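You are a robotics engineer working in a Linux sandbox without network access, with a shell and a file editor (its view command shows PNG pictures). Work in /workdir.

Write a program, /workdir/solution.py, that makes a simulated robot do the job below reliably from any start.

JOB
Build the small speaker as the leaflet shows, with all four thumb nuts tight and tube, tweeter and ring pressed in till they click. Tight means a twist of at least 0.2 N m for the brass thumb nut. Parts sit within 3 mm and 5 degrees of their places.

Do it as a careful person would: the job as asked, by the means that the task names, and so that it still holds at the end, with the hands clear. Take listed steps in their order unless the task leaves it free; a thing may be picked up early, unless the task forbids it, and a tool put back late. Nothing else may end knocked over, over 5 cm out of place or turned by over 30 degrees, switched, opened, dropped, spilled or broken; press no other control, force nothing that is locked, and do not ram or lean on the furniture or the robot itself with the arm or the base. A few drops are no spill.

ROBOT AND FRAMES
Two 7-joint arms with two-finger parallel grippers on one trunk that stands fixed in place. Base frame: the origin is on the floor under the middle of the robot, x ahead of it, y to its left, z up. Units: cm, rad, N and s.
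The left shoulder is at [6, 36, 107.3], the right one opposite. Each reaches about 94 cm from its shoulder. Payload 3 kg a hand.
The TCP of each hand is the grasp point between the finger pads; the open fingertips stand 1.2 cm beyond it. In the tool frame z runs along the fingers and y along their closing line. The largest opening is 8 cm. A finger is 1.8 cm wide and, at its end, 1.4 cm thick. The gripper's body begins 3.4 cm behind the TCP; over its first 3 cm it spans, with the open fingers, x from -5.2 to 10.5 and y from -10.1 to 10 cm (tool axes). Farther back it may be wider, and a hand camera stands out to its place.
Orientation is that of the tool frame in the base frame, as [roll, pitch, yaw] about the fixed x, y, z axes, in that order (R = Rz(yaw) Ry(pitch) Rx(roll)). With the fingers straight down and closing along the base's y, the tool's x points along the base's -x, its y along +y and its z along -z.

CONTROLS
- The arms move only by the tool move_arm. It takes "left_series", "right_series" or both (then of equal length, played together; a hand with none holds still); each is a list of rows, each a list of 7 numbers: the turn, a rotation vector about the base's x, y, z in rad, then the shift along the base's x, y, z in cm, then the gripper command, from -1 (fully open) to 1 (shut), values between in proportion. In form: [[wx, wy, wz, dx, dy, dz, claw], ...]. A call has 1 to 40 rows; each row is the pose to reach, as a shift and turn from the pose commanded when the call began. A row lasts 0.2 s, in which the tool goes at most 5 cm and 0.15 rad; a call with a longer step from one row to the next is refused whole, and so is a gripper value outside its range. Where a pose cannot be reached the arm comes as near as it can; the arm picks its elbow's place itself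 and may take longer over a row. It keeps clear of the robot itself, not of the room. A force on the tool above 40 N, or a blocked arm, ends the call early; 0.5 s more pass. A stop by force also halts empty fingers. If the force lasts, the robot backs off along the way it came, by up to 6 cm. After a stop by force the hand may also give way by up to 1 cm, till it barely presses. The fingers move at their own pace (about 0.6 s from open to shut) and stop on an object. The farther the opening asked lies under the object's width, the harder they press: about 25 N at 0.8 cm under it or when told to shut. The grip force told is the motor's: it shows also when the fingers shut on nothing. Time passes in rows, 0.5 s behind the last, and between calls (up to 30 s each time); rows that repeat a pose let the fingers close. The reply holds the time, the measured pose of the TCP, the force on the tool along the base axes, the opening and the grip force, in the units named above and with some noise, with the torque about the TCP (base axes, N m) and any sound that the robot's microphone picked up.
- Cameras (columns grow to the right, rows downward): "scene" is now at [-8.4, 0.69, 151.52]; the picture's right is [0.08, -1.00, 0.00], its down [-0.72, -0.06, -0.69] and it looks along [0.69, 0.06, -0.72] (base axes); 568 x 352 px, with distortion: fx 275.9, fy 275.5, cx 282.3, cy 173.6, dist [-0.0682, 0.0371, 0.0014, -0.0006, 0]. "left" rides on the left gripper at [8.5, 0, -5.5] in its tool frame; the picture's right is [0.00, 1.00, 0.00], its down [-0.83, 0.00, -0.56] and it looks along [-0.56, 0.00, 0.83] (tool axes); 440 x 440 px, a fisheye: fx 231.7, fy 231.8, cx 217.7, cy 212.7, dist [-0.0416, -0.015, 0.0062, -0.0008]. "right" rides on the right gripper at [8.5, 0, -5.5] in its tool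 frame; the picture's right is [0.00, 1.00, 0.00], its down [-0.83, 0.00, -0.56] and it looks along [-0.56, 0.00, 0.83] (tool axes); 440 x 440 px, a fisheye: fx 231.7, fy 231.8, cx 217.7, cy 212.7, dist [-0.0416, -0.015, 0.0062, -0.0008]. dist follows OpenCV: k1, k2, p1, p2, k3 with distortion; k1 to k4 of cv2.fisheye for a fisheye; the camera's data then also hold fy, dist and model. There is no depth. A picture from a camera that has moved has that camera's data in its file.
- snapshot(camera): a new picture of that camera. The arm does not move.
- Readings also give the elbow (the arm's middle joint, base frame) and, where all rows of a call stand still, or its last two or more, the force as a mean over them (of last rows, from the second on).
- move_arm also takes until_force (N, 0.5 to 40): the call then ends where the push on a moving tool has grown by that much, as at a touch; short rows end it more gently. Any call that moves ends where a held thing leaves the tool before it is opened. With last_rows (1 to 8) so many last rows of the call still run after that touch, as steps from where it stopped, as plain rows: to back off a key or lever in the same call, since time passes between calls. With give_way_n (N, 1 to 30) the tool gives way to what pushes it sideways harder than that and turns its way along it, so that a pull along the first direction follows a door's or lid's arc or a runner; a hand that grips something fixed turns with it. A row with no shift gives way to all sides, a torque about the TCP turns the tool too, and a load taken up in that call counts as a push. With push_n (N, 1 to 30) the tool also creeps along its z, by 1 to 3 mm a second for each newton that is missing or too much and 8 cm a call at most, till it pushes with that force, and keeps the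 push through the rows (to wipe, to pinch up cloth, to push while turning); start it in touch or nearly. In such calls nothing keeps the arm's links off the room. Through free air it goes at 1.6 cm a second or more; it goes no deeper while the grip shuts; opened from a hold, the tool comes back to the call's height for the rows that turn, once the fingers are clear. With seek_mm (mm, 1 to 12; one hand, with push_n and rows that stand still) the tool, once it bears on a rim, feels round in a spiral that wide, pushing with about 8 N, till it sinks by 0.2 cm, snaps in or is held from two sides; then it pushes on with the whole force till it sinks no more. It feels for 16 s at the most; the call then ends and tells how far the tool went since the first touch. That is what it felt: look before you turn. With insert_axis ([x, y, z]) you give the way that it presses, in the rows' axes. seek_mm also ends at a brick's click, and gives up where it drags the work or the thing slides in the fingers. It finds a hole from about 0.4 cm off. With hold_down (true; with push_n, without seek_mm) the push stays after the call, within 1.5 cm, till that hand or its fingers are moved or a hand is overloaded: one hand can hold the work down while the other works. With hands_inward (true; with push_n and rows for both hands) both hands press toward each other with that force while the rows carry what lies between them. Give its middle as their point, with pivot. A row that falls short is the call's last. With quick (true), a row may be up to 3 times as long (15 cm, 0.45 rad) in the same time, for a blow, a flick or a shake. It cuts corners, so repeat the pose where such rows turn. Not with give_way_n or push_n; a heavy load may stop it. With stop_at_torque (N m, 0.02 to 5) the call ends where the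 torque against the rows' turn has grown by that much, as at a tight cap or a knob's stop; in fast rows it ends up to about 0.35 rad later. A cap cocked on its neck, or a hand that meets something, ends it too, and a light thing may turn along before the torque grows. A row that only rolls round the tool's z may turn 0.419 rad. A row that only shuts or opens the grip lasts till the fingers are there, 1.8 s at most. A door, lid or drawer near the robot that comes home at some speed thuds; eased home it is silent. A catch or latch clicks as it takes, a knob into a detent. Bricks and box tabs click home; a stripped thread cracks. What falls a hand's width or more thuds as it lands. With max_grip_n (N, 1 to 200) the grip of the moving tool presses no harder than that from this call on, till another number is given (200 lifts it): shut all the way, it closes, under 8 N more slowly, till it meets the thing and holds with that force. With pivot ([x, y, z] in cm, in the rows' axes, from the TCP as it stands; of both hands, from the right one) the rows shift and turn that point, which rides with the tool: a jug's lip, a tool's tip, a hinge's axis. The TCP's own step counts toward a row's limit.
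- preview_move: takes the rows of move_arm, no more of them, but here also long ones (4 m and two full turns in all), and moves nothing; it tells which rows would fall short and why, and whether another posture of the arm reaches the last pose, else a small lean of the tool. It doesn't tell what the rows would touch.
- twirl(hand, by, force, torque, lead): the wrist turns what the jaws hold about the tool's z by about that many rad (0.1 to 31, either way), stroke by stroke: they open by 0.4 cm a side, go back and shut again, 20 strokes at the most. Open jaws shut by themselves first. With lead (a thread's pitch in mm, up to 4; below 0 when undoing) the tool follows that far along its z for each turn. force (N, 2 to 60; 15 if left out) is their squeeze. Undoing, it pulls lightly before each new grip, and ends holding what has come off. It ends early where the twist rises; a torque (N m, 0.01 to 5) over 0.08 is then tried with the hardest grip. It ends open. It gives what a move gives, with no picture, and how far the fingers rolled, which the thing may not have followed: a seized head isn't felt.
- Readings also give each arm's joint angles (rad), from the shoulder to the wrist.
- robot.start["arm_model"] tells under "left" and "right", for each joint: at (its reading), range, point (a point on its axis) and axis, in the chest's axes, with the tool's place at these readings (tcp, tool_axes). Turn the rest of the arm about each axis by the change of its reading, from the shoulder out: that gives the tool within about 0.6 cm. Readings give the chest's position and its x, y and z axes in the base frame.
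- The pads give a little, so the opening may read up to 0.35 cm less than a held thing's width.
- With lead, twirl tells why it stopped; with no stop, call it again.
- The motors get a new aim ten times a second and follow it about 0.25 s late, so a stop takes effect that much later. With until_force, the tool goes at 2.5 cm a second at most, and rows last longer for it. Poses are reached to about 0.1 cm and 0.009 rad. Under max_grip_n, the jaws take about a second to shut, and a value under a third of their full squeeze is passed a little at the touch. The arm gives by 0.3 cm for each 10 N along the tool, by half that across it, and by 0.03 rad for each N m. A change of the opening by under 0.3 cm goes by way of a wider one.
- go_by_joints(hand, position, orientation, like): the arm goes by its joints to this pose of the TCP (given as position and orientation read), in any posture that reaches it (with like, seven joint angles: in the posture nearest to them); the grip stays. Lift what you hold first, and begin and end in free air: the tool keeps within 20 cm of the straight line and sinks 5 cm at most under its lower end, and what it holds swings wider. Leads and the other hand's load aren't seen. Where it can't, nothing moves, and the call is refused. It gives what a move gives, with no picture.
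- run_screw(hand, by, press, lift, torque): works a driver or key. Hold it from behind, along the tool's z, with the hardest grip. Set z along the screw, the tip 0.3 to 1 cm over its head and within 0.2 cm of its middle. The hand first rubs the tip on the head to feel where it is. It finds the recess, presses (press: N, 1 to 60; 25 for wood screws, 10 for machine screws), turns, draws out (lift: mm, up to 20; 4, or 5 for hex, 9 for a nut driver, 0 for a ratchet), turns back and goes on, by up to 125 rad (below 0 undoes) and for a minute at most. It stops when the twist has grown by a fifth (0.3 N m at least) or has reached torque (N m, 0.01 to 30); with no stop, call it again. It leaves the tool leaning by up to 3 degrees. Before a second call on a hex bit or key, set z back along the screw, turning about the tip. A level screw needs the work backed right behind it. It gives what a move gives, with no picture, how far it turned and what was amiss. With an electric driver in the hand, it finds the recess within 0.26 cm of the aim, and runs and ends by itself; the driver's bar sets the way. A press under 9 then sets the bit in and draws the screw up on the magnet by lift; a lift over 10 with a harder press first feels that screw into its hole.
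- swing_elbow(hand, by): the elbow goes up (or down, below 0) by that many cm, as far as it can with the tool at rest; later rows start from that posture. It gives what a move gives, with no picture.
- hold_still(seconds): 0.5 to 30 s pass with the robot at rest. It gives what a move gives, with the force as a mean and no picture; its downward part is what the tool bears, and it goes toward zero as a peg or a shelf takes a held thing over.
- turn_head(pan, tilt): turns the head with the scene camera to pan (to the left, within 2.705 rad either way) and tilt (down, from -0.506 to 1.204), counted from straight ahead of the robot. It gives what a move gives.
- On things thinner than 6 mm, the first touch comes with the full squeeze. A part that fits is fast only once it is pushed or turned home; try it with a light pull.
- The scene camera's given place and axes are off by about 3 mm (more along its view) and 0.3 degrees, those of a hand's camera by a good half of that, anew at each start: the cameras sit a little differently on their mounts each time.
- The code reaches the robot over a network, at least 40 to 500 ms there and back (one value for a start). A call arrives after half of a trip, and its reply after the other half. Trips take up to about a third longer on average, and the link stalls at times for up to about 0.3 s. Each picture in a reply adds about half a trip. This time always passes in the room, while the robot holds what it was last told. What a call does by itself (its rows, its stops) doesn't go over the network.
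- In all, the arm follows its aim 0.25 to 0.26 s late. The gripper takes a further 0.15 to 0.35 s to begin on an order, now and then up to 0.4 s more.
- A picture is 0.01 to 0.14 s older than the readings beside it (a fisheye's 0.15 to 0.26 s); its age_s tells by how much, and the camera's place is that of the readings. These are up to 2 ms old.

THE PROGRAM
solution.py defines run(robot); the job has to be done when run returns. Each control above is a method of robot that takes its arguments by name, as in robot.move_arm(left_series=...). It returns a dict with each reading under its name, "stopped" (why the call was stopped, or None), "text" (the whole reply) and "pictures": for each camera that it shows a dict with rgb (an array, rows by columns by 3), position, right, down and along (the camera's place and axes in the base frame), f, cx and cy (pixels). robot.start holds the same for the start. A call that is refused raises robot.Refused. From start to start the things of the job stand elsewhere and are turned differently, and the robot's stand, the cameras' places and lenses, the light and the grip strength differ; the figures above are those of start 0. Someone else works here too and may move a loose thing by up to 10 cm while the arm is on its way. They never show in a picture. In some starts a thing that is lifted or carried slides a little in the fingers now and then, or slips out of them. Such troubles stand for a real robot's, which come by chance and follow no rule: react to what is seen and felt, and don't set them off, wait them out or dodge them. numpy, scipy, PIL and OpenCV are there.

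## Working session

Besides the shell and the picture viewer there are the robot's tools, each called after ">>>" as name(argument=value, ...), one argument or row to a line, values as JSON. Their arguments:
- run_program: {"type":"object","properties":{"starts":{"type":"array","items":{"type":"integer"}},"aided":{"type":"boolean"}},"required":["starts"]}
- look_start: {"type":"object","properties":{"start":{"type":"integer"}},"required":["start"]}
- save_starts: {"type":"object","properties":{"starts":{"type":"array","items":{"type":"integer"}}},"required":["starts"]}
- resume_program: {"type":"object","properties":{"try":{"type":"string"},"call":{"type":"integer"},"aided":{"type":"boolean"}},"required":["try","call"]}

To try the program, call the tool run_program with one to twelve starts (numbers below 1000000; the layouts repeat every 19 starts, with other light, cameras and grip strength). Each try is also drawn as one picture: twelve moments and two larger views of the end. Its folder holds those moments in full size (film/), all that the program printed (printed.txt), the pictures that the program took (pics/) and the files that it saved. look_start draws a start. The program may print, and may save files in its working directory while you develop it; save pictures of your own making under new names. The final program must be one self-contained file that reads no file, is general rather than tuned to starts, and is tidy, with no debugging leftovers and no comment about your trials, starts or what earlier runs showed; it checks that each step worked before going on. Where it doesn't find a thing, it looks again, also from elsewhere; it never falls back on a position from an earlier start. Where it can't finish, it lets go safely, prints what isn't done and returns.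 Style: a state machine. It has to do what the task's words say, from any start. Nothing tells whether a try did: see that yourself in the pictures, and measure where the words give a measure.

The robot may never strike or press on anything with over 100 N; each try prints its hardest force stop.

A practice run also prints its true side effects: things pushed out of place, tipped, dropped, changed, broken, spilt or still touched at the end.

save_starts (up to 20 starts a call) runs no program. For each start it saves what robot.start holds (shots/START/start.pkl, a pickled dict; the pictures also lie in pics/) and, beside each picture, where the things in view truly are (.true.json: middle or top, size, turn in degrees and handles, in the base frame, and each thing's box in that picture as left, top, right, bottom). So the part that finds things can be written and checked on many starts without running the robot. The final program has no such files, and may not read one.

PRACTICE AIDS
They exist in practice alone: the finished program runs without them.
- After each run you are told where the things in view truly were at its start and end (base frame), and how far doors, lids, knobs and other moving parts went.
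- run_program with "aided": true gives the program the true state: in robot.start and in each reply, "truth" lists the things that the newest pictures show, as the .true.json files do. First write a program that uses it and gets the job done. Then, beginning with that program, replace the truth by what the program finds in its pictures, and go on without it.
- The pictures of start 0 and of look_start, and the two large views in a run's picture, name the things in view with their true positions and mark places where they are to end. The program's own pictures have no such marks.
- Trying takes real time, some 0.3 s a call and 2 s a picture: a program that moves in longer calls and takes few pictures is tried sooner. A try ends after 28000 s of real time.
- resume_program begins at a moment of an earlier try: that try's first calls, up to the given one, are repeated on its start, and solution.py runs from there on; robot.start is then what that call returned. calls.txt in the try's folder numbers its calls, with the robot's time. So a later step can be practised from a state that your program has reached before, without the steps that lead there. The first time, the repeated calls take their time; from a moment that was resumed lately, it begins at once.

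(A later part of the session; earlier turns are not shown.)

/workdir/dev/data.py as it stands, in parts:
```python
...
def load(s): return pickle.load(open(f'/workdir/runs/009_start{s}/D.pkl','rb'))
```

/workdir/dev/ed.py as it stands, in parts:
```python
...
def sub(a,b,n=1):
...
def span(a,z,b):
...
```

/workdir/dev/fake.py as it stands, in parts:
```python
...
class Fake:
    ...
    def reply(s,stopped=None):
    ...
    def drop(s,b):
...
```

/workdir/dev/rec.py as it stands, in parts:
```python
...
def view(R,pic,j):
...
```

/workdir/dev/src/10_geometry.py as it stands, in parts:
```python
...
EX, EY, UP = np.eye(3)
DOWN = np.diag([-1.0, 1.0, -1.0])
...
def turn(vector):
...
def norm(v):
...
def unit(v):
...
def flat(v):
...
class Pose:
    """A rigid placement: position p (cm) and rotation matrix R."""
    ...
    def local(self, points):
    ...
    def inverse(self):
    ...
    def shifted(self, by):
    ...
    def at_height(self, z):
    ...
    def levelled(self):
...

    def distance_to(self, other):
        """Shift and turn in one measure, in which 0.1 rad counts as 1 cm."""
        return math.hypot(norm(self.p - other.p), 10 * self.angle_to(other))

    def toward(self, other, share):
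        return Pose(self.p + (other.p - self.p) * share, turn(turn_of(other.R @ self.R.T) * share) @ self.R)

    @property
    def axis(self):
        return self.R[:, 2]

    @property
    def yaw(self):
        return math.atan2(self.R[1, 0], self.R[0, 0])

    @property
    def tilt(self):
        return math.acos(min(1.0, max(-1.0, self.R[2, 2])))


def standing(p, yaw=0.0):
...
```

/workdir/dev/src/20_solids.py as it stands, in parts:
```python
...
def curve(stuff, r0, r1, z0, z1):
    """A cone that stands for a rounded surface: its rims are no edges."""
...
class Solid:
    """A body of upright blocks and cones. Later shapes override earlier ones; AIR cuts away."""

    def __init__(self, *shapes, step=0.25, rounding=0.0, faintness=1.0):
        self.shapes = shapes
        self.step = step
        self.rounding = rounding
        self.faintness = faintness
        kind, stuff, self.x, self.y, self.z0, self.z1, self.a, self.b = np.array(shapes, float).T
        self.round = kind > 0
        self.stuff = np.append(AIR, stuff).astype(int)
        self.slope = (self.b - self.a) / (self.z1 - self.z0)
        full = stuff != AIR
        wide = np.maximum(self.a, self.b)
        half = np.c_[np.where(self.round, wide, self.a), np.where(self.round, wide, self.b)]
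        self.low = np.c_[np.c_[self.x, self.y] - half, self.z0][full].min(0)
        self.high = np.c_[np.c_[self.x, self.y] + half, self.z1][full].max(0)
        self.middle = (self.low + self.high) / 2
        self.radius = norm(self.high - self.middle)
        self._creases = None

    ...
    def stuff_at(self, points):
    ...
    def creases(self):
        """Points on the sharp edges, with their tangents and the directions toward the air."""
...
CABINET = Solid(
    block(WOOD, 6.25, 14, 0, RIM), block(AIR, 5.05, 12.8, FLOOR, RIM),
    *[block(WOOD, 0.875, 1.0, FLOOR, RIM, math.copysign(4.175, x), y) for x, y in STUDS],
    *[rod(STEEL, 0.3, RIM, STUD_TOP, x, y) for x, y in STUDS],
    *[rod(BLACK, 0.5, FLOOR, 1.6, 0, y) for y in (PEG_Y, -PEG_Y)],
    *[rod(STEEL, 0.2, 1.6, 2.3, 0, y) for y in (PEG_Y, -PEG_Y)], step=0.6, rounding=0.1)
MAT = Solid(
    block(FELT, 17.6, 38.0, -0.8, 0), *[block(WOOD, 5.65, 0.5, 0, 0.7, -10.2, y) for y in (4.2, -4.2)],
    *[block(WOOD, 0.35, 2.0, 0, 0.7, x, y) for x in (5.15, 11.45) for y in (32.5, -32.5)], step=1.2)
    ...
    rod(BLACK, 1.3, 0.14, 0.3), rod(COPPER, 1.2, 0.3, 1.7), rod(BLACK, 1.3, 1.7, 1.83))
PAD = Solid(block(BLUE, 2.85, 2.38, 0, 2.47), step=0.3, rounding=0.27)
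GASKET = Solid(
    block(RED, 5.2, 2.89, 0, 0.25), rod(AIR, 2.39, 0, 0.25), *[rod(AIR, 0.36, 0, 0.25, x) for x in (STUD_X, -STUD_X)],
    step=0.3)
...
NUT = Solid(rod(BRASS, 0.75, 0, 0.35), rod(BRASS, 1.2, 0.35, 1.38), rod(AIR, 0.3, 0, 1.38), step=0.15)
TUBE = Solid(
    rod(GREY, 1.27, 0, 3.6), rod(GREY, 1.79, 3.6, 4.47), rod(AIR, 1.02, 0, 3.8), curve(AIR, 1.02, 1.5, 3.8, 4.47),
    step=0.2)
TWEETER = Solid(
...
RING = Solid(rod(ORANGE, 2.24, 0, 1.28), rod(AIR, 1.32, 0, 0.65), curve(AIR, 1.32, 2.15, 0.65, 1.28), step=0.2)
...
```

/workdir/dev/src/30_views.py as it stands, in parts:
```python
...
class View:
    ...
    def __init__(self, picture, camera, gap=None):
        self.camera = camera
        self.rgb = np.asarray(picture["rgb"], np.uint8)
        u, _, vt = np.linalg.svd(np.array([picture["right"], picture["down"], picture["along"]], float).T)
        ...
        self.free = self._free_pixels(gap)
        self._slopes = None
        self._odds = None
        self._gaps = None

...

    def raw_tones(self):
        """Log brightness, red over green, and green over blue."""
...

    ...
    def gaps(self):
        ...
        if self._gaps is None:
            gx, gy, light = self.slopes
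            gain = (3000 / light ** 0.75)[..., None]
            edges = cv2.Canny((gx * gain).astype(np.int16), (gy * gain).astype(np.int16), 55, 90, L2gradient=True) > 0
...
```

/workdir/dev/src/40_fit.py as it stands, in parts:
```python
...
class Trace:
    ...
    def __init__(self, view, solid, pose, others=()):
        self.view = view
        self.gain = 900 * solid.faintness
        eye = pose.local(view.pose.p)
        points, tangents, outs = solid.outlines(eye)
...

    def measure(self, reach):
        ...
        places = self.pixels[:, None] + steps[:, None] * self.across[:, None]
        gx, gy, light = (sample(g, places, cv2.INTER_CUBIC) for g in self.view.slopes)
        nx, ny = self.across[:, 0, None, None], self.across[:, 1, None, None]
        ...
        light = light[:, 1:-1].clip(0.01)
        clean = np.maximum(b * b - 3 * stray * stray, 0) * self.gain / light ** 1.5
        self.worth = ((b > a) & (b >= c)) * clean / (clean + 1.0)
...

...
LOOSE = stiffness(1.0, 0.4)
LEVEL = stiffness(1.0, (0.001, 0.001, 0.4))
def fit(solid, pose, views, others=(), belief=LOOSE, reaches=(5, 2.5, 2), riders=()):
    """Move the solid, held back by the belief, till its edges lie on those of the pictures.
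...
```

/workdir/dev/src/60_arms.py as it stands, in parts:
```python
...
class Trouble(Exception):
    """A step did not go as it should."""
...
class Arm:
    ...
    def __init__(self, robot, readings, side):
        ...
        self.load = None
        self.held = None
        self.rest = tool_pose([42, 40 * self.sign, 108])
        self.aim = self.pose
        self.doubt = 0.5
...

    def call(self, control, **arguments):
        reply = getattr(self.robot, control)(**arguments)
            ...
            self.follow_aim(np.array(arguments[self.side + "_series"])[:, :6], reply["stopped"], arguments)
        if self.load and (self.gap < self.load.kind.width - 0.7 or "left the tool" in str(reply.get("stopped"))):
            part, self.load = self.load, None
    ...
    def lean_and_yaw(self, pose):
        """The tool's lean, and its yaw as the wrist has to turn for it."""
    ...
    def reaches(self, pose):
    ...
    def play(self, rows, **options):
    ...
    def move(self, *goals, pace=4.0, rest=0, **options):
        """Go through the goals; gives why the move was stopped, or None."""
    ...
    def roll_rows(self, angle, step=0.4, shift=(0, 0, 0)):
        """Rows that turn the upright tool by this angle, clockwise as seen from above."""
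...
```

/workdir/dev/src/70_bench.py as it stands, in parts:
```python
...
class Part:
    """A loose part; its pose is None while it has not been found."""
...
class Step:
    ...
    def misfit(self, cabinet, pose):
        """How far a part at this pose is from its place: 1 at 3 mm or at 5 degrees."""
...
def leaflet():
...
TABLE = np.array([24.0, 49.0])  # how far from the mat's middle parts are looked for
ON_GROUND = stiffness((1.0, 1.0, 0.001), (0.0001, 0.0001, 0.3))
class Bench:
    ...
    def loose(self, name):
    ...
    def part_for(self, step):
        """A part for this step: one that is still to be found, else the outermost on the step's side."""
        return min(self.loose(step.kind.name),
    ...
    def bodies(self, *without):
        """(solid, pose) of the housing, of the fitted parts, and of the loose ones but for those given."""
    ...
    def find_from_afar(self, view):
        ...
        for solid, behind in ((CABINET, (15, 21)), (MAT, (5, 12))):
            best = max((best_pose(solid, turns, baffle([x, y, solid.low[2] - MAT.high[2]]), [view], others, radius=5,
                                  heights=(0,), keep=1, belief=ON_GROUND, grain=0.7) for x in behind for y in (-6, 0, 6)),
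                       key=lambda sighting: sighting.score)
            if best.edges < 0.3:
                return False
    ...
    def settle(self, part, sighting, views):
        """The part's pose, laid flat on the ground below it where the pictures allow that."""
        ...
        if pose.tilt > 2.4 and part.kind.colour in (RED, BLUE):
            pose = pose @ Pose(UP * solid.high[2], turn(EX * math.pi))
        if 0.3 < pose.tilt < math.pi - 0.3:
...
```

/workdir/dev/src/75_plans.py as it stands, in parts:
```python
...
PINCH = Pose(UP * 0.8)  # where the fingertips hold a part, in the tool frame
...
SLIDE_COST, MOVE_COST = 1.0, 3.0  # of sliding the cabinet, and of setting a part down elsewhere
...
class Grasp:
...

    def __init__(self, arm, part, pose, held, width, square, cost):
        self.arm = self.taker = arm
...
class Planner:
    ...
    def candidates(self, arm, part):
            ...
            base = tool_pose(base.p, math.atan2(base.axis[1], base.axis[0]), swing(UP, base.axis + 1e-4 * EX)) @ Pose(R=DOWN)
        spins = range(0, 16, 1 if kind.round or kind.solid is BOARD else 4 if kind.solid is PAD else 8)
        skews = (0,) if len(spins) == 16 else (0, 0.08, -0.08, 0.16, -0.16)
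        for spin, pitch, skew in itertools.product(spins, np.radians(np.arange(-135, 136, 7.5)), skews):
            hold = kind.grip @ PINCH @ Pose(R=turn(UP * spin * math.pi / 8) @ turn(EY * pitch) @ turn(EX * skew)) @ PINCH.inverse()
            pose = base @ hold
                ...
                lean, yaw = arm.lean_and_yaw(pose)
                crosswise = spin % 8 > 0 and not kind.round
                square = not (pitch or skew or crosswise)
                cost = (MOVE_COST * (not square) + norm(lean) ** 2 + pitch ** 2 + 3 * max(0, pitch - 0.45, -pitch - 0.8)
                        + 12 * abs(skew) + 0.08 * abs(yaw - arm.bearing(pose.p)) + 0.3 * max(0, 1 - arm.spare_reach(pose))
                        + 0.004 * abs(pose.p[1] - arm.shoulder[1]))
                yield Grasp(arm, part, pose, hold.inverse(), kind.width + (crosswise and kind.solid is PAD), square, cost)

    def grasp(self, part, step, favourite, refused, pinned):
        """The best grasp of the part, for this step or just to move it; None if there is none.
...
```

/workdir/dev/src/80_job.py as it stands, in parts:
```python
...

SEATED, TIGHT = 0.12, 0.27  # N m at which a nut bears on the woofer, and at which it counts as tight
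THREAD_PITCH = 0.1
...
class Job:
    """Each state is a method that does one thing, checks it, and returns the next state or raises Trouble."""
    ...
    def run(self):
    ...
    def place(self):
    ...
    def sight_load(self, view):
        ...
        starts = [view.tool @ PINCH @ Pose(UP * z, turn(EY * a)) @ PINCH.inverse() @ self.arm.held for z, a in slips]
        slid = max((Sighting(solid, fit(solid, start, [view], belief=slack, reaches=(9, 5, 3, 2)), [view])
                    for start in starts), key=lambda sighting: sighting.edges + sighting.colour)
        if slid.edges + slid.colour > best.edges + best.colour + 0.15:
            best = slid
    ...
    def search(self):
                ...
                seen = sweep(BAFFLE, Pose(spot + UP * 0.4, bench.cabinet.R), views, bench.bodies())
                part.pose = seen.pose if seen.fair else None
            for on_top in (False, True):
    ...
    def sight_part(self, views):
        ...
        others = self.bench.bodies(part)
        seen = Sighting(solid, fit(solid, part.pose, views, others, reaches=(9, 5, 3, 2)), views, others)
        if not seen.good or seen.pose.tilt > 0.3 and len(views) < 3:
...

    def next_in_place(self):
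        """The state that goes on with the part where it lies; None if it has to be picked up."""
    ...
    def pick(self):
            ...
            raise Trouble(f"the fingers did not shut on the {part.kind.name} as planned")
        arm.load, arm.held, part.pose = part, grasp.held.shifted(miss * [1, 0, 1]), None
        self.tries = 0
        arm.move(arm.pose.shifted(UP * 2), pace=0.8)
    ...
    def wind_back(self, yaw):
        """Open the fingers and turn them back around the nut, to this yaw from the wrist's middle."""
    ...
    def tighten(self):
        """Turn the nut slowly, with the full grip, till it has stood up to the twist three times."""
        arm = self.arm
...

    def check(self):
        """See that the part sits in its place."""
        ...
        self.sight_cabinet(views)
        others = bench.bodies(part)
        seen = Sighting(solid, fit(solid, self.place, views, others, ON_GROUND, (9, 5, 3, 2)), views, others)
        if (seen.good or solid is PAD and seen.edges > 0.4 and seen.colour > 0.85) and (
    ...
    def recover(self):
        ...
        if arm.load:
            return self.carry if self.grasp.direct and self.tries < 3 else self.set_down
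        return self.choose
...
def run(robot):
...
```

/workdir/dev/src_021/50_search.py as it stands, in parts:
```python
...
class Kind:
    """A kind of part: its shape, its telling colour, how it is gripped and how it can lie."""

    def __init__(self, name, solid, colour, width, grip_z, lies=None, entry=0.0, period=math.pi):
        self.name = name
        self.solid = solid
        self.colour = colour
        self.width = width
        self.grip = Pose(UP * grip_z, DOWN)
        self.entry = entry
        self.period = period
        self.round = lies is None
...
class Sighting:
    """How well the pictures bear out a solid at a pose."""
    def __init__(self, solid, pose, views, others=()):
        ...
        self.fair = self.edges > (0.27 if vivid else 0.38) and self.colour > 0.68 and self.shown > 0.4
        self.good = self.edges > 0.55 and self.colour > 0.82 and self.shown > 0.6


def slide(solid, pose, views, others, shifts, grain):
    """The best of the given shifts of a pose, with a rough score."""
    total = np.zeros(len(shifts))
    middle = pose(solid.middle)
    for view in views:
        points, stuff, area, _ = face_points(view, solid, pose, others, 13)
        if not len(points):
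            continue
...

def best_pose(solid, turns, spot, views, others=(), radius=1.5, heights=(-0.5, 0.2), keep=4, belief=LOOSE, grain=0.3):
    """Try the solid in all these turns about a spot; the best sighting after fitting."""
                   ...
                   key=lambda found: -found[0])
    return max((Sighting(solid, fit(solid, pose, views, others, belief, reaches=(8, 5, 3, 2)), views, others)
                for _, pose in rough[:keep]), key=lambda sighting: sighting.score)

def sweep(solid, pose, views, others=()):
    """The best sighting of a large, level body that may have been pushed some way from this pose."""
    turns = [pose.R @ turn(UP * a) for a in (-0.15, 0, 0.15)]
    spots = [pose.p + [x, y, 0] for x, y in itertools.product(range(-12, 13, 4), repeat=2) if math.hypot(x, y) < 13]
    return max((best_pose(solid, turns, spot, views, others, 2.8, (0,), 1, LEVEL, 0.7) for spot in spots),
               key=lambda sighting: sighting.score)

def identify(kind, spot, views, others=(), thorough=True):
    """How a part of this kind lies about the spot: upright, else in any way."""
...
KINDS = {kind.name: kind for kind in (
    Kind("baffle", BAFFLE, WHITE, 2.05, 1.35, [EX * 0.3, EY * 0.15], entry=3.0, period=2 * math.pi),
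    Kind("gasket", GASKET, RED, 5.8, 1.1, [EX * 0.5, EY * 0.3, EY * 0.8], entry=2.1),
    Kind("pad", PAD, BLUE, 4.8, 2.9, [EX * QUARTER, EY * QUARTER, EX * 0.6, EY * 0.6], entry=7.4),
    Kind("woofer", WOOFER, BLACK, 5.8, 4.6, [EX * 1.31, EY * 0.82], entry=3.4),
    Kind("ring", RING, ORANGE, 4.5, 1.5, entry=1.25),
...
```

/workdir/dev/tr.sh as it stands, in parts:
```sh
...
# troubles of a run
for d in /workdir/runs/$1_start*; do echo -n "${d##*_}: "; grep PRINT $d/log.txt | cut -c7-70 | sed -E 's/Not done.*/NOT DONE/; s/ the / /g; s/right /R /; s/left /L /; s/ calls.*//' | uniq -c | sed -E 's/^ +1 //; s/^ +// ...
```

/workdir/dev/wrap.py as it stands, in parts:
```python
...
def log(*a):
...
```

```bash
cd /workdir/dev; python - <<'E'
from ed import *
# edges of shaded and faint things
sub('''    """A body of upright blocks and cones. Later shapes override earlier ones; AIR cuts away."""

    def __init__(self, *shapes, step=0.25, rounding=0.0, faintness=1.0):''','''    """A body of upright blocks and cones. Later shapes override earlier ones; AIR cuts away.

    Its edges are looked for at every step, with this gamma; a low one suits a thing that lies in the shade."""

    def __init__(self, *shapes, step=0.25, rounding=0.0, faintness=1.0, gamma=2.2):''')
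sub('''        self.faintness = faintness
''','''        self.faintness = faintness
        self.gamma = gamma
''')
sub('step=0.3, rounding=0.27)','step=0.3, rounding=0.27, gamma=1.2)')
sub('''curve(AIR, 1.02, 1.5, 3.8, 4.47),
    step=0.2)''','''curve(AIR, 1.02, 1.5, 3.8, 4.47),
    step=0.2, faintness=2.5)''')
sub('''        self.gain = 900 * solid.faintness
''','''        self.solid = solid
''')
sub('0) * self.gain / light','0) * 900 * self.solid.faintness / light')
sub('for g in self.view.slopes)','for g in self.view.slopes(self.solid.gamma))')
sub('        self._slopes = None\n','        self._slopes = {}\n')
span('''    @property
    def slopes(self):''','    def raw_tones','''    def slopes(self, gamma=2.2):
        """Gradients of the light along the columns and the rows, and the light itself."""
        if gamma not in self._slopes:
            light = cv2.GaussianBlur((self.rgb.astype(np.float32) / 255) ** gamma, (0, 0), 0.6)
            light = cv2.transform(light, np.array([[0.35, 0.5, 0.15], [1, -1, 0], [0.5, 0.5, -1]]))
            gradients = [cv2.Scharr(light, cv2.CV_32F, *order, scale=1 / 32) for order in ((1, 0), (0, 1))]
            self._slopes[gamma] = [*gradients, light[..., 0] + 0.01]
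        return self._slopes[gamma]

''')
sub('gx, gy, light = self.slopes\n','gx, gy, light = self.slopes()\n')
# crosswise holds
sub('''    """A kind of part: its shape, its telling colour, how it is gripped and how it can lie."""

    def __init__(self, name, solid, colour, width, grip_z, lies=None, entry=0.0, period=math.pi):''','''    """A kind of part: its shape, its telling colour, how it is gripped and how it can lie.

    Crosswise is the width and the height of a second grip, at right angles to the proper one."""

    def __init__(self, name, solid, colour, width, grip_z, lies=None, entry=0.0, period=math.pi, crosswise=None):''')
sub('''        self.grip = Pose(UP * grip_z, DOWN)
''','''        self.grip = Pose(UP * grip_z, DOWN)
        self.crosswise = crosswise and (crosswise[0], Pose(UP * crosswise[1], DOWN))
''')
sub('EY * 0.6], entry=7.4),','EY * 0.6], entry=7.4, crosswise=(5.8, 2.9)),')
sub('EY * 0.82], entry=3.4),','EY * 0.82], entry=3.4, crosswise=(4.0, 1.8)),')
sub('else 4 if kind.solid is PAD else 8)','else 4 if kind.crosswise else 8)')
span('            hold = kind.grip @ PINCH @ Pose(R=turn(UP * spin','                cost = (MOVE_COST','''            crosswise = spin % 8 > 0 and not kind.round
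            width, grip = crosswise and kind.crosswise or (kind.width, kind.grip)
            hold = grip @ PINCH @ Pose(R=turn(UP * spin * math.pi / 8) @ turn(EY * pitch) @ turn(EX * skew)) @ PINCH.inverse()
            pose = base @ hold
            if pose.axis[2] < -0.6 and arm.reaches(pose):
                lean, yaw = arm.lean_and_yaw(pose)
                square = not (pitch or skew or crosswise)
''')
sub('kind.width + (crosswise and kind.solid is PAD), square','width, square')
sub('''        self.held = None
''','''        self.held = None
        self.held_gap = 0.0
''')
sub('self.gap < self.load.kind.width - 0.7 or','self.gap < self.held_gap - 0.7 or')
sub('''        arm.load, arm.held, part.pose = part, grasp.held.shifted(miss * [1, 0, 1]), None
''','''        arm.load, arm.held, arm.held_gap, part.pose = part, grasp.held.shifted(miss * [1, 0, 1]), arm.gap, None
''')
# part for a step
span('''        """A part for this step: one''','''    @property
    def closed''','''        """A part for this step: one at its place, else one still to be found, else the outermost on its side."""
        def rank(part):
            if not part.pose:
                return 1, 0
            spot = self.cabinet.local(part.pose.p)
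            return 2 * (norm(flat(spot - step.place.p)) > 2), -spot[1] * step.place.p[1]

        return min(self.loose(step.kind.name), key=rank)

''')
# tighten
span('''        """Turn the nut slowly, with the full grip''','    def check(self)','''        """Turn the nut slowly, with the full grip, till it has stood up to the twist twice.

        The stop counts from the twist at the call's start. A weak grip may slip, so later strokes ask a little less."""
        arm = self.arm
        for twist in np.linspace(TIGHT + 0.08, TIGHT + 0.03, 4):
            self.wind_back(1.5)
            arm.grip(0)
            strokes = (arm.play(arm.roll_rows(1.25, step=0.07), stop_at_torque=max(0.1, twist - arm.twist)) for _ in range(2))
            if all("torque" in str(reply["stopped"]) for reply in strokes):
                arm.grip(self.step.kind.width + 0.9)
                self.part.pose = self.place
                return self.check
        raise Trouble("the nut did not come tight")

''')
sub('SEATED, TIGHT = 0.12, 0.27  # N m at which a nut bears on the woofer, and at which it counts as tight','SEATED, TIGHT = 0.12, 0.2  # N m at which a nut bears on the woofer, and at which it is tight')
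sub('''    def call(self, control''','''    @property
    def twist(self):
        """The torque against a clockwise turn, as seen from above."""
        return self.readings[self.side + "_ft_torque"][2]

    def call(self, control''')
E
cat src/10_geometry.py | sed -n 55,103p; cat fake.py
```

```text
    def __call__(self, points):
        return np.asarray(points, float) @ self.R.T + self.p

    def local(self, points):
        return (np.asarray(points, float) - self.p) @ self.R

    def inverse(self):
        return Pose(-self.p @ self.R, self.R.T)

    def shifted(self, by):
        return Pose(self.p + by, self.R)

    def turned(self, by):
        return Pose(self.p, turn(by) @ self.R)

    def at_height(self, z):
        return Pose([self.p[0], self.p[1], z], self.R)

    def levelled(self):
        return self.turned(swing(self.axis, UP))

    def angle_to(self, other):
        return math.acos(min(1.0, max(-1.0, (np.sum(self.R * other.R) - 1) / 2)))

    def distance_to(self, other):
        """Shift and turn in one measure, in which 0.1 rad counts as 1 cm."""
        return math.hypot(norm(self.p - other.p), 10 * self.angle_to(other))

    def toward(self, other, share):
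        return Pose(self.p + (other.p - self.p) * share, turn(turn_of(other.R @ self.R.T) * share) @ self.R)

    @property
    def axis(self):
        return self.R[:, 2]

    @property
    def yaw(self):
        return math.atan2(self.R[1, 0], self.R[0, 0])

    @property
    def tilt(self):
        return math.acos(min(1.0, max(-1.0, self.R[2, 2])))


def standing(p, yaw=0.0):
    return Pose(p, turn(UP * yaw))


"""Kinematic stand-in for the robot: catches Python, logic and planning errors. usage: fake.py start [move] [slip]"""
import glob,sys,os,json,pickle
SRC=''.join(open(f).read() for f in sorted(glob.glob('/workdir/dev/src/*.py')))+open('/workdir/dev/wrap.py').read()
fn='/tmp/fake_src_%d.py'%os.getpid(); open(fn,'w').write(SRC); exec(compile(SRC,fn,'exec'))
COL=np.zeros((16,3))
for k,(m,_) in TONES.items(): r=m[0]+m[1]/2; g=m[0]-m[1]/2; COL[k]=np.exp([r,g,g-m[2]])
class B:
    def __init__(s,name,solid,pose): s.name=name; s.solid=solid; s.pose=pose; s.fixed=False; s.turns=0; s.snapped=False
class Fake:
    class Refused(Exception): pass
    def __init__(s,n,opts):
        s.opts=opts; s.rng=np.random.default_rng(n); n%=19; s.start=pickle.load(open(f'/workdir/shots/{n}/start.pkl','rb')); s.t=0; s.B=[]; T={}
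        for c in ('scene','left','right'):
            for t in json.load(open(f'/workdir/shots/{n}/pics/000_{c}.true.json'))['things']: T[t['name'],tuple(t['centre'])]=t
        for t in T.values():
            k=[k for k in list(KINDS)+['cabinet'] if k in t['name'].split()][0]; S=CABINET if k=='cabinet' else KINDS[k].solid
            R=turn(UP*math.radians(t['yaw']+90)); c=np.array(t['centre'])
            if k=='cabinet': s.mat=B('mat',MAT,standing(c*[1,1,0]+[-7.45,0,73.8]))
            if t['tilt']>1:
                d=c-s.mat.pose.p; e=np.abs(d[:2])-MAT.high[:2]; out=np.eye(3)[e.argmax()]*np.sign(d) if t['tilt']<20 or e.max()>-2 else turn(UP*s.rng.uniform(0,6))@EX
                R=turn(np.cross(UP,out)*math.radians(t['tilt']))@R; P=Pose(c-R@S.middle,R)
            else: P=Pose([*c[:2],t['foot_top_z'][0]],R)
            s.B.append(B(t['name'],S,P))
        s.cab=s.B[0]; s.rd=dict(s.start); s.rd['clicks']=0; s.arm={h:Arm(None,s.rd,h) for h in('left','right')}
        s.P={h:s.arm[h].pose for h in s.arm}; s.gap={h:8.0 for h in s.arm}; s.hold={h:None for h in s.arm}; s.rays={}; s.heard=[]; s.moved=False; s.slips=0
    def reply(s,stopped=None):
        r={'t':s.t,'stopped':stopped,'text':'','pictures':{}}
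        for h,P in s.P.items():
            R=P.R; r.update({h+'_position':P.p.round(2).tolist(),h+'_orientation':[math.atan2(R[2,1],R[2,2]),-math.asin(R[2,0]),P.yaw],h+'_force':[0,0,0],h+'_ft_torque':[0,0,0],h+'_finger_gap':s.gap[h],h+'_gripper_force':25*bool(s.hold[h]),h+'_joint angles':[0]*6+[s.j7(h)]})
        if s.heard: r['heard']=', '.join(s.heard); s.heard=[]
        return r
    def j7(s,h): a=s.arm[h]; return -wrap(a.lean_and_yaw(s.P[h])[1]-a.middle_yaw(s.P[h].p))
    def floor(s,b):
        "lowest z of b's origin"
        for st in leaflet():
            P=s.cab.pose@st.place
            if st.kind.solid is b.solid and norm(flat(P.p-b.pose.p))<0.3 and b.pose.tilt<0.3: return P.p[2]+(0.6*max(0,1-b.turns/40) if b.solid is NUT else 0),P
        pts=b.pose(b.solid.creases[0]); return b.pose.p[2]+(Terrain(s.mat.pose,[(o.solid,o.pose) for o in s.B if o is not b]).height(pts)-pts[:,2]).max(),None
    def drop(s,b):
        if b.pose.tilt<0.6: b.pose=b.pose.levelled()
        z,P=s.floor(b); b.pose=b.pose.at_height(z)
        if P: b.pose=Pose(P.p,b.pose.R).at_height(z); b.fixed=True
        if P and b.solid is PAD and 'off' in s.opts: b.pose=b.pose.shifted(s.rng.uniform(-1,1,3)*[0.3,0.7,0]).turned(UP*s.rng.uniform(-0.1,0.1))
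    def touching(s,h):
        if s.P[h].p[2]>90: return
        pts=s.P[h](np.vstack([fingers(s.gap[h]+0.2),HAND_BODY]))+UP*0.03
        if pts[:,2].min()<73: return s.mat
        for b in s.B+[s.mat]:
            if s.hold[h] and b is s.hold[h][0]: continue
            q=b.pose.local(pts); q=q[(abs(q-b.solid.middle)<b.solid.high-b.solid.middle).all(1)]
            if len(q) and b.solid.stuff_at(q).any(): return b
    def claw(s,h,o):
        if s.hold[h]:
            if o>s.gap[h]:
                b=s.hold[h][0]; s.hold[h]=None; s.gap[h]=o
                if b is not s.cab: s.drop(b)
            return
        best=None
        if o<s.gap[h]-0.05 and s.P[h].p[2]<90:
            g=np.array(list(itertools.product(np.linspace(-.9,.9,7),np.arange(-s.gap[h]/2,s.gap[h]/2,0.04),np.linspace(-.7,1.18,14))))
            for b in s.B:
                if norm(b.pose(b.solid.middle)-s.P[h].p)>b.solid.radius+3: continue
                y=g[b.solid.stuff_at(b.pose.local(s.P[h](g)))>0,1]
                if len(y) and np.ptp(y)>o and (not best or np.ptp(y)>np.ptp(best[1])): best=b,y
        if not best: s.gap[h]=o; return
        b,y=best; s.gap[h]=float(np.ptp(y))-0.05 if b.solid is not BAFFLE else 1.95
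        if not b.fixed and b is not s.cab and b.solid is not BAFFLE: b.pose=b.pose.shifted(s.P[h].R[:,1]*(y.min()+y.max())/2)
        s.hold[h]=b,s.P[h].inverse()@b.pose
    def move_arm(s,until_force=None,push_n=None,seek_mm=None,max_grip_n=None,stop_at_torque=None,**k):
        (key,rows),=k.items(); h=key.split('_')[0]; P0=s.P[h]; last=P0; s.t+=0.8; stop=None
        if not 1<=len(rows)<=40: raise s.Refused('rows')
        Q=[Pose(P0.p+r[3:6],turn(r[:3])@P0.R) for r in rows]
        for P,r in zip(Q,rows):
            if norm(P.p-last.p)>5 or P.angle_to(last)>(0.419 if norm(P.axis-last.axis)<4e-3 and norm(P.p-last.p)<1e-3 else 0.15) or abs(r[6])>1: raise s.Refused('step %s %s'%(norm(P.p-last.p),P.angle_to(last)))
            last=P
        for P,r in zip(Q,rows):
            A=s.P[h]; s.t+=max(0.2,norm(P.p-A.p)/2.5 if until_force else 0); n=max(1,int(norm(P.p-A.p)/(0.1 if until_force else 1.5)))
            if s.arm[h].spare_reach(P)<-0.3: log('   !! beyond reach',s.arm[h].spare_reach(P),P.p); s.warn('reach')
            fl=None
            for i in range(n):
                was=s.P[h]; s.P[h]=A.toward(P,(i+1)/n); b=s.touching(h)
                if b and s.P[h].p[2]<=was.p[2]+1e-3:
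                    log('   !! touch',b.name)
                    if until_force and b.fixed and b.solid in CLICKING and not b.snapped: b.snapped=True; s.heard.append('snap')
                    elif not until_force and not push_n: s.warn('hit '+b.name)
                    if until_force: stop='the force on the tool changed by as much as was asked'
                if s.hold[h] and not stop:
                    b,rel=s.hold[h]; N=s.P[h]@rel
                    if b is s.cab or b.solid in (BAFFLE,WOOFER) and b.fixed and abs(N.p[2]-b.pose.p[2])<0.01:
                        d=N.p-b.pose.p
                        for o in s.B:
                            if o.fixed or o is s.cab: o.pose=o.pose.shifted(d)
                        continue
                    if b.solid is NUT and b.turns>2 and N.p[2]>b.pose.p[2]+0.02: stop='the force on the tool changed by as much as was asked'
                    else:
                        old=b.pose; b.pose=N; b.fixed=False
                        if N.p[2]<90:
                            z,pl=fl=fl if until_force and fl else s.floor(b)
                            if pl and b.solid is NUT and N.p[2]<z+0.7: b.turns-=wrap(N.yaw-old.yaw)
                            if N.p[2]<z-0.02 and N.p[2]<=old.p[2]+1e-3 and not (pl and b.turns):
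                                if until_force: stop='the force on the tool changed by as much as was asked'; b.pose=old
                                else: log('   !! load hits'); s.warn('load hit')
                                if pl and b.solid in(TUBE,TWEETER) and not b.snapped: b.snapped=True; s.heard.append('snap')
                if stop: s.P[h]=was; break
            if stop_at_torque and s.hold[h] and s.hold[h][0].turns>40: stop='the torque grew'
            if push_n and not s.hold[h]:
                for b in s.B:
                    if b.solid is PAD and norm(b.pose.p+UP*3.7-A.p)<2.2: b.pose=(P@A.inverse()@b.pose).at_height(b.pose.p[2]); b.fixed=True
            if stop: break
            if abs(s.j7(h))>2.87: log('   !! j7',s.j7(h)); s.warn('j7')
            s.claw(h,(1-r[6])*4)
            if 'slip' in s.opts and s.hold[h] and norm(flat(P.p-A.p))>1.5 and s.slips<2 and s.rng.random()<0.015:
                s.slips+=1; b=s.hold[h][0]; s.hold[h]=None; s.gap[h]=0; s.drop(b); log('   !! SLIP',b.name,b.pose.p); stop='the held thing left the tool'; break
            if 'move' in s.opts and not s.hold[h]:
                for b in s.B[1:]:
                    if not b.fixed and b.solid not in(BAFFLE,GASKET) and norm(b.pose.p-P.p)<14 and s.moved<2 and s.rng.random()<0.004:
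                        s.moved+=1; b.pose=b.pose.shifted(turn(UP*s.rng.uniform(0,6))@EX*s.rng.uniform(3,10)); s.drop(b); log('   !! MOVED',b.name,b.pose.p)
        return s.reply(stop)
    W=[]
    def warn(s,w):
        if w not in s.W: s.W.append(w)
    def twirl(s,hand,by,**k):
        s.claw(hand,0); s.t+=15
        if not s.hold[hand]: return s.reply('the grip shut on nothing')
        b=s.hold[hand][0]; b.turns+=by; s.claw(hand,s.gap[hand]+0.8); return s.reply('the twist at the wrist rose to the torque asked for' if b.turns>40 else None)
    def turn_head(s,**k): return s.reply()
    def hold_still(s,**k): return s.reply()
    def snapshot(s,camera):
        p=dict(s.start['pictures'][camera]); s.t+=0.4
        if camera!='scene': C=s.P[camera]@CAMERA_MOUNT; p.update(position=C.p,right=C.R[:,0],down=C.R[:,1],along=C.R[:,2])
        v=View(p,Camera()); H,W=v.rgb.shape[:2]
        if camera not in s.rays: s.rays[camera]=v._own_rays(np.stack(np.meshgrid(np.arange(W),np.arange(H)),-1).reshape(-1,2)+s.rng.uniform(-.25,.25,(H*W,2)))
        r=s.rays[camera]@v.pose.R.T; e=v.pose.p; D=np.where(r[:,2]<-0.05,(73-e[2])/r[:,2],1e3); S=np.full(len(r),PINE)
        for b in s.B+[s.mat]:
            m=b.pose(b.solid.middle)-e; a=r@m; i=np.nonzero(m@m-a*a<b.solid.radius**2)[0]
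            o=b.pose.local(e); q=r[i]@b.pose.R; t0=(b.solid.low-o)/(q+1e-12); t1=(b.solid.high-o)/(q+1e-12); i=i[np.minimum(t0,t1).max(1)<np.minimum(np.maximum(t0,t1).min(1),D[i])]
            for j in np.array_split(i,len(i)//8000+1) if len(i) else ():
                d,st=b.solid.cast(o,r[j]@b.pose.R); k=d<D[j]; D[j[k]]=d[k]; S[j[k]]=st[k]
        X=(r*D[:,None]).reshape(H,W,3).astype(np.float32); nz=unit(np.cross(np.gradient(X,axis=0),np.gradient(X,axis=1)))
        sh=0.85+0.2*abs(nz[...,2:])+0.08*nz[...,:1]+0.05*nz[...,1:2]
        p['rgb']=np.clip(cv2.GaussianBlur(COL[S].reshape(H,W,3)*sh-12,(0,0),0.6),0,255).astype(np.uint8)
        T=[dict(name=b.name,centre=b.pose(b.solid.middle).round(2),tilt=round(math.degrees(b.pose.tilt)),yaw=math.degrees(b.pose.yaw)-90) for b in s.B]
        return {'pictures':{camera:p},'stopped':None,'text':'','truth':T}
if __name__=='__main__':
    n=int(sys.argv[1]); d=f'/tmp/fake/{n}'; os.makedirs(d,exist_ok=True); os.chdir(d); f=Fake(n,sys.argv[2:]); _bi.print('--',n); run(f); _bi.print(n,'warn',f.W,'loose',[b.name for b in f.B[1:] if not b.fixed]); os.remove(fn)
```

```bash
cd /workdir/dev; python - <<'E'
from ed import *
sub('''        self.good = self.edges > 0.55 and self.colour > 0.82 and self.shown > 0.6
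''','''        self.good = self.edges > 0.55 and self.colour > 0.82 and self.shown > 0.6

    def __lt__(self, other):
        return self.score < other.score


def sight(solid, pose, views, others=(), belief=LOOSE):
    """The sighting of a solid that lies near this pose."""
    return Sighting(solid, fit(solid, pose, views, others, belief, (9, 5, 3, 2)), views, others)
''')
span('    return max((Sighting(solid, fit(solid, pose, views, others, belief, reaches=(8','\n\ndef sweep','''    return max(sight(solid, pose, views, others, belief) for _, pose in rough[:keep])
''')
sub('''    return max((best_pose(solid, turns, spot, views, others, 2.8, (0,), 1, LEVEL, 0.7) for spot in spots),
               key=lambda sighting: sighting.score)''','''    return max(best_pose(solid, turns, spot, views, others, 2.8, (0,), 1, LEVEL, 0.7) for spot in spots)''')
span('            best = max((best_pose(solid, turns, baffle(','            if best.edges < 0.3','''            best = max(best_pose(solid, turns, baffle([x, y, solid.low[2] - MAT.high[2]]), [view], others, radius=5,
                                 heights=(0,), keep=1, belief=ON_GROUND, grain=0.7) for x in behind for y in (-6, 0, 6))
''')
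span('        slid = max((Sighting(solid','        if slid.edges','''        slid = max((sight(solid, start, [view], belief=slack) for start in starts), key=lambda seen: seen.edges + seen.colour)
''')
span('        seen = Sighting(solid, fit(solid, part.pose, views','    def next_in_place','''        seen = sight(solid, part.pose, views, others)
        if not seen.good or seen.pose.tilt > 0.3 and len(views) < 3:
            foot = np.append(part.pose(solid.middle)[:2], part.pose(solid.creases[0])[:, 2].min())
            seen = max(seen, identify(part.kind, foot, views, others))
        if solid in (NUT, RING):
            seen = max(seen, sight(solid, overturned(solid, seen.pose), views, others))
        last = Sighting(solid, seen.pose, views[-1:], others)
        if not seen.fair or last.shown > 0.4 and (last.colour < 0.55 or last.edges < 0.2):
            part.last_seen, part.pose = part.pose.p, None
            return False
        off = seen.middle - self.place(solid.middle)
        if part.kind is not self.step.kind or seen.pose.tilt > 0.4 or off[2] > 0.17 or norm(flat(off)) > 0.5:
            part.pose = self.bench.settle(part, seen, views)
        elif solid is PAD:
            part.pose = sight(solid, seen.pose.levelled().at_height(self.place.p[2]), views, others, ON_GROUND).pose
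        else:
            part.pose = standing(self.place.p, seen.pose.yaw)  # so low, its pegs, studs or hole leave it no play
        return True

''')
sub('''pose = pose @ Pose(UP * solid.high[2], turn(EX * math.pi))''','pose = overturned(solid, pose)')
sub('''def best_pose(''','''def overturned(solid, pose):
    return pose @ Pose(UP * solid.high[2], turn(EX * math.pi))


def best_pose(''')
span('''        others = bench.bodies(part)
        seen = Sighting(solid, fit(solid, self.place''','            part.pose = seen.pose','''        seen = sight(solid, self.place, views, bench.bodies(part), ON_GROUND)
        if seen.edges > 0.47 and seen.colour > 0.82 and (solid is PAD or self.step.misfit(bench.cabinet, seen.pose) < 1):
''')
sub('''            return self.carry if self.grasp.direct and self.tries < 3 else self.set_down''','''            return self.carry if self.grasp.direct and self.tries < 3 else self.set_down''')
E
grep -n "key=lambda sighting" src/*.py; cat fakes.sh; ./fakes.sh "8 10" off | tail
```

```text
#!/bin/bash
# fakes.sh "starts" [opts]
export OMP_NUM_THREADS=1 OPENBLAS_NUM_THREADS=1; cd /workdir/dev; S=$1; shift
echo $S | tr ' ' '\n' | xargs -P2 -I{} sh -c "timeout 700 python fake.py {} $* > /tmp/fake/out{}.txt 2>&1"
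for i in $S; do tail -n +2 /tmp/fake/out$i.txt | uniq -c | cut -c6-130 | sed 's/^ 1 //' | tr '\n' ';'; echo " slides $(grep -c '== slide' /tmp/fake/$i/log.txt) setdowns $(grep -A3 '== set_down' /tmp/fake/$i/log.txt | grep -o 'load [a-z]*' | cut -c6- | tr '\n' ' ')"; done
The speaker is built.;t 946 calls 471 pics 91 cpu 72 mem 252;8 warn [] loose []; slides 3 setdowns 
The speaker is built.;t 976 calls 500 pics 97 cpu 74 mem 253;10 warn [] loose []; slides 5 setdowns 
```

```bash
cd /workdir/dev; python - <<'E'
s=open('fake.py').read()
s=s.replace('''        if b.pose.tilt<0.6: b.pose=b.pose.levelled()
''','''        if b.pose.tilt>0.3: b.pose=topple(b.solid,b.pose)
        if b.pose.tilt<0.3: b.pose=b.pose.levelled()
        if b.pose.tilt>3 and b.solid in (PAD,GASKET): b.pose=overturned(b.solid,b.pose).levelled()
''')
s=s.replace('class B:','''def topple(S,P):
    g=np.random.default_rng(0).uniform(S.low,S.high,(4000,3)); com=np.array([0,0,g[S.stuff_at(g)>0,2].mean()]); X=S.creases[0]
    for step in [0.02]*150+[0.004]*60+[0.0005]*30:
        W=P(X); f=W[W[:,2].argmin()]; R=turn(unit(np.cross(UP,P(com)-f))*step); P=Pose(f+R@(P.p-f),R@P.R)
        if step==0.02 and np.ptp(np.sort(W[:,2])[:12])>0.1: c=P(com)
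    return P
class B:''')
s=s.replace('''        if step==0.02 and np.ptp(np.sort(W[:,2])[:12])>0.1: c=P(com)
    return P''','''    d=flat(P(com)-c); return P.shifted(-d+d*min(1,1.5/(norm(d)+1e-9)))''').replace("X=S.creases[0]\n","X=S.creases[0]; c=P(com)\n")
open('fake.py','w').write(s)
E
cat > t_right.py <<'E'
"""t_right.py seed0 seed1 [kinds]: one step with its part dropped in a random pose"""
import sys; ARGS=sys.argv[1:]
exec(open('/workdir/dev/fake.py').read().split("if __name__")[0])
class Stop(BaseException): pass
names=ARGS[2:] or ['board','pad','gasket','woofer','nut','tube','tweeter','ring','baffle']
for seed in range(int(ARGS[0]),int(ARGS[1])):
    name=names[seed%len(names)]; d=f'/tmp/fake/r{seed}'; os.makedirs(d,exist_ok=True); os.chdir(d)
    f=Fake(seed,[]); f.W=[]; rng=f.rng; steps=leaflet(); k=int(rng.choice([i for i,s in enumerate(steps) if s.kind.name==name]))
    f.cab.pose=f.cab.pose.shifted(-EX*min(5,max(0,f.cab.pose.p[0]-74)))
    for st in steps[:k]:
        b=[b for b in f.B if b.solid is st.kind.solid and not b.fixed][0]; b.pose=f.cab.pose@st.place; b.fixed=True; b.turns=50; b.snapped=True
    b=[b for b in f.B if b.solid is steps[k].kind.solid and not b.fixed][0]
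    while True:
        at=b.pose.p+(f.cab.pose(steps[k].place.p)-b.pose.p)*rng.uniform(0,1); spot=at+rng.normal(0,3,3)*[1,1,0]
        if (abs(f.cab.pose.local(spot))[:2]>CABINET.high[:2]+(b.solid.high[:2] if name=='baffle' else b.solid.radius)).any() and (abs(f.mat.pose.local(spot))[:2]<TABLE-2).all(): break
    q=rng.normal(size=3); R=turn(unit(q)*rng.uniform(0.5,3.14)) if name!='baffle' else turn(UP*rng.normal(0,0.1))@b.pose.R
    b.pose=Pose(spot-R@b.solid.middle,R); f.drop(b); tilt=math.degrees(b.pose.tilt)
    def find_bench(self):
        be=self.bench; be.mat=f.mat.pose; be.cabinet=f.cab.pose; be.parts=[]
        for s in be.steps[:k]: s.done=True
        for o in f.B[1:]:
            if not o.fixed:
                p=Part([x for x in KINDS.values() if x.solid is o.solid][0]); be.parts.append(p)
                if o is b: p.last_seen=at+UP*10
                else: p.pose=o.pose
        for arm in self.arms[::-1]: arm.move(arm.pose.at_height(max(arm.pose.p[2], 100)), arm.rest)
        return self.choose
    Job.find_bench=find_bench
    if not hasattr(Job,'_c'):
        _choose=Job.choose; Job._c=1
        Job.choose=lambda self: None if self.bench.steps[k].done else _choose(self)
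    out=[]; 
    def print(*a): log('PRINT',*a); out.append(str(a[0]).split(': ')[-1].replace('the ','')[:400] if not str(a[0]).startswith('Not done') else 'NOT DONE')
    run(f); L=open('log.txt').read()
    _bi.print(seed,name,'tilt%.0f'%tilt,'FAIL' if 'NOT DONE' in out else 'ok','' if b.fixed else 'other','sd%d'%L.count('== set_down'),f.W or '',';'.join('%s*%d'%(x,len(list(g))) for x,g in itertools.groupby(out[:-1])),out[-1].split(' calls')[0],flush=True)
E
export OMP_NUM_THREADS=1; (timeout 560 python t_right.py 0 27 > /tmp/r1.txt 2>&1 &  timeout 560 python t_right.py 27 54 > /tmp/r2.txt 2>&1; wait); cat /tmp/r1.txt /tmp/r2.txt | cut -c1-200 | sort -k2,2
```

```text
17 baffle tilt0 FAIL  sd0  NOT DONE*1 t 40
26 baffle tilt0 FAIL  sd0  NOT DONE*1 t 48
35 baffle tilt0 FAIL  sd0 ['j7'] NOT DONE*1 t 74
44 baffle tilt0 FAIL  sd0  NOT DONE*1 t 61
53 baffle tilt0 FAIL  sd0  NOT DONE*1 t 43
8 baffle tilt0 FAIL  sd0  NOT DONE*1 t 97
0 board tilt180 FAIL other sd0  board cannot be gripped as it lies*11;NOT DONE*1 t 112
18 board tilt180 FAIL other sd2  fingers did not get around board*11;NOT DONE*1 t 284
27 board tilt101 FAIL other sd0  board cannot be gripped as it lies*11;NOT DONE*1 t 130
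36 board tilt180 FAIL other sd0  board cannot be gripped as it lies*11;NOT DONE*1 t 133
45 board tilt180 FAIL other sd3  fingers did not get around board*11;NOT DONE*1 t 295
9 board tilt180 FAIL other sd0  board cannot be gripped as it lies*11;NOT DONE*1 t 112
11 gasket tilt0 FAIL other sd1  NOT DONE*1 t 65
2 gasket tilt0 FAIL  sd1  NOT DONE*1 t 67
20 gasket tilt0 FAIL  sd0  NOT DONE*1 t 40
29 gasket tilt0 FAIL  sd0  NOT DONE*1 t 53
38 gasket tilt0 FAIL other sd0  NOT DONE*1 t 44
47 gasket tilt0 FAIL other sd0  NOT DONE*1 t 45
13 nut tilt180 FAIL other sd0  nut cannot be gripped as it lies*11;NOT DONE*1 t 113
22 nut tilt0 FAIL  sd1  NOT DONE*1 t 136
31 nut tilt180 FAIL other sd0  nut cannot be gripped as it lies*11;NOT DONE*1 t 110
4 nut tilt180 FAIL  sd2  NOT DONE*1 t 221
40 nut tilt0 FAIL  sd0  NOT DONE*1 t 133
49 nut tilt90 FAIL other sd0  NOT DONE*1 t 119
1 pad tilt0 FAIL  sd0  NOT DONE*1 t 50
10 pad tilt0 FAIL  sd0  NOT DONE*1 t 39
19 pad tilt90 FAIL  sd1  NOT DONE*1 t 74
28 pad tilt0 FAIL  sd0  NOT DONE*1 t 40
37 pad tilt0 FAIL  sd0  NOT DONE*1 t 70
46 pad tilt90 FAIL  sd2  NOT DONE*1 t 94
16 ring tilt0 ok  sd0  The speaker is built.*1 t 51
25 ring tilt90 ok  sd1  The speaker is built.*1 t 85
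34 ring tilt180 FAIL other sd0  ring cannot be gripped as it lies*11;NOT DONE*1 t 110
43 ring tilt90 ok  sd1  The speaker is built.*1 t 88
52 ring tilt0 ok  sd0  The speaker is built.*1 t 45
7 ring tilt0 ok  sd0  The speaker is built.*1 t 47
14 tube tilt82 FAIL  sd1  NOT DONE*1 t 65
23 tube tilt82 FAIL  sd1  NOT DONE*1 t 70
32 tube tilt82 FAIL  sd1  NOT DONE*1 t 66
41 tube tilt82 FAIL  sd1  NOT DONE*1 t 78
5 tube tilt82 FAIL  sd2  NOT DONE*1 t 94
50 tube tilt0 FAIL  sd0  NOT DONE*1 t 43
15 tweeter tilt180 FAIL other sd0  tweeter cannot be gripped as it lies*11;NOT DONE*1 t 111
24 tweeter tilt62 FAIL  sd1  NOT DONE*1 t 60
33 tweeter tilt180 FAIL other sd0  tweeter cannot be gripped as it lies*11;NOT DONE*1 t 129
42 tweeter tilt62 FAIL  sd1  NOT DONE*1 t 68
51 tweeter tilt180 FAIL  sd2  NOT DONE*1 t 105
6 tweeter tilt62 FAIL  sd1  NOT DONE*1 t 79
12 woofer tilt75 FAIL  sd1  NOT DONE*1 t 69
21 woofer tilt47 FAIL  sd1  NOT DONE*1 t 68
3 woofer tilt180 FAIL other sd0  woofer cannot be gripped as it lies*11;NOT DONE*1 t 134
30 woofer tilt75 FAIL  sd1  NOT DONE*1 t 65
39 woofer tilt180 FAIL other sd0  woofer cannot be gripped as it lies*11;NOT DONE*1 t 112
48 woofer tilt0 FAIL  sd0  NOT DONE*1 t 65
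```

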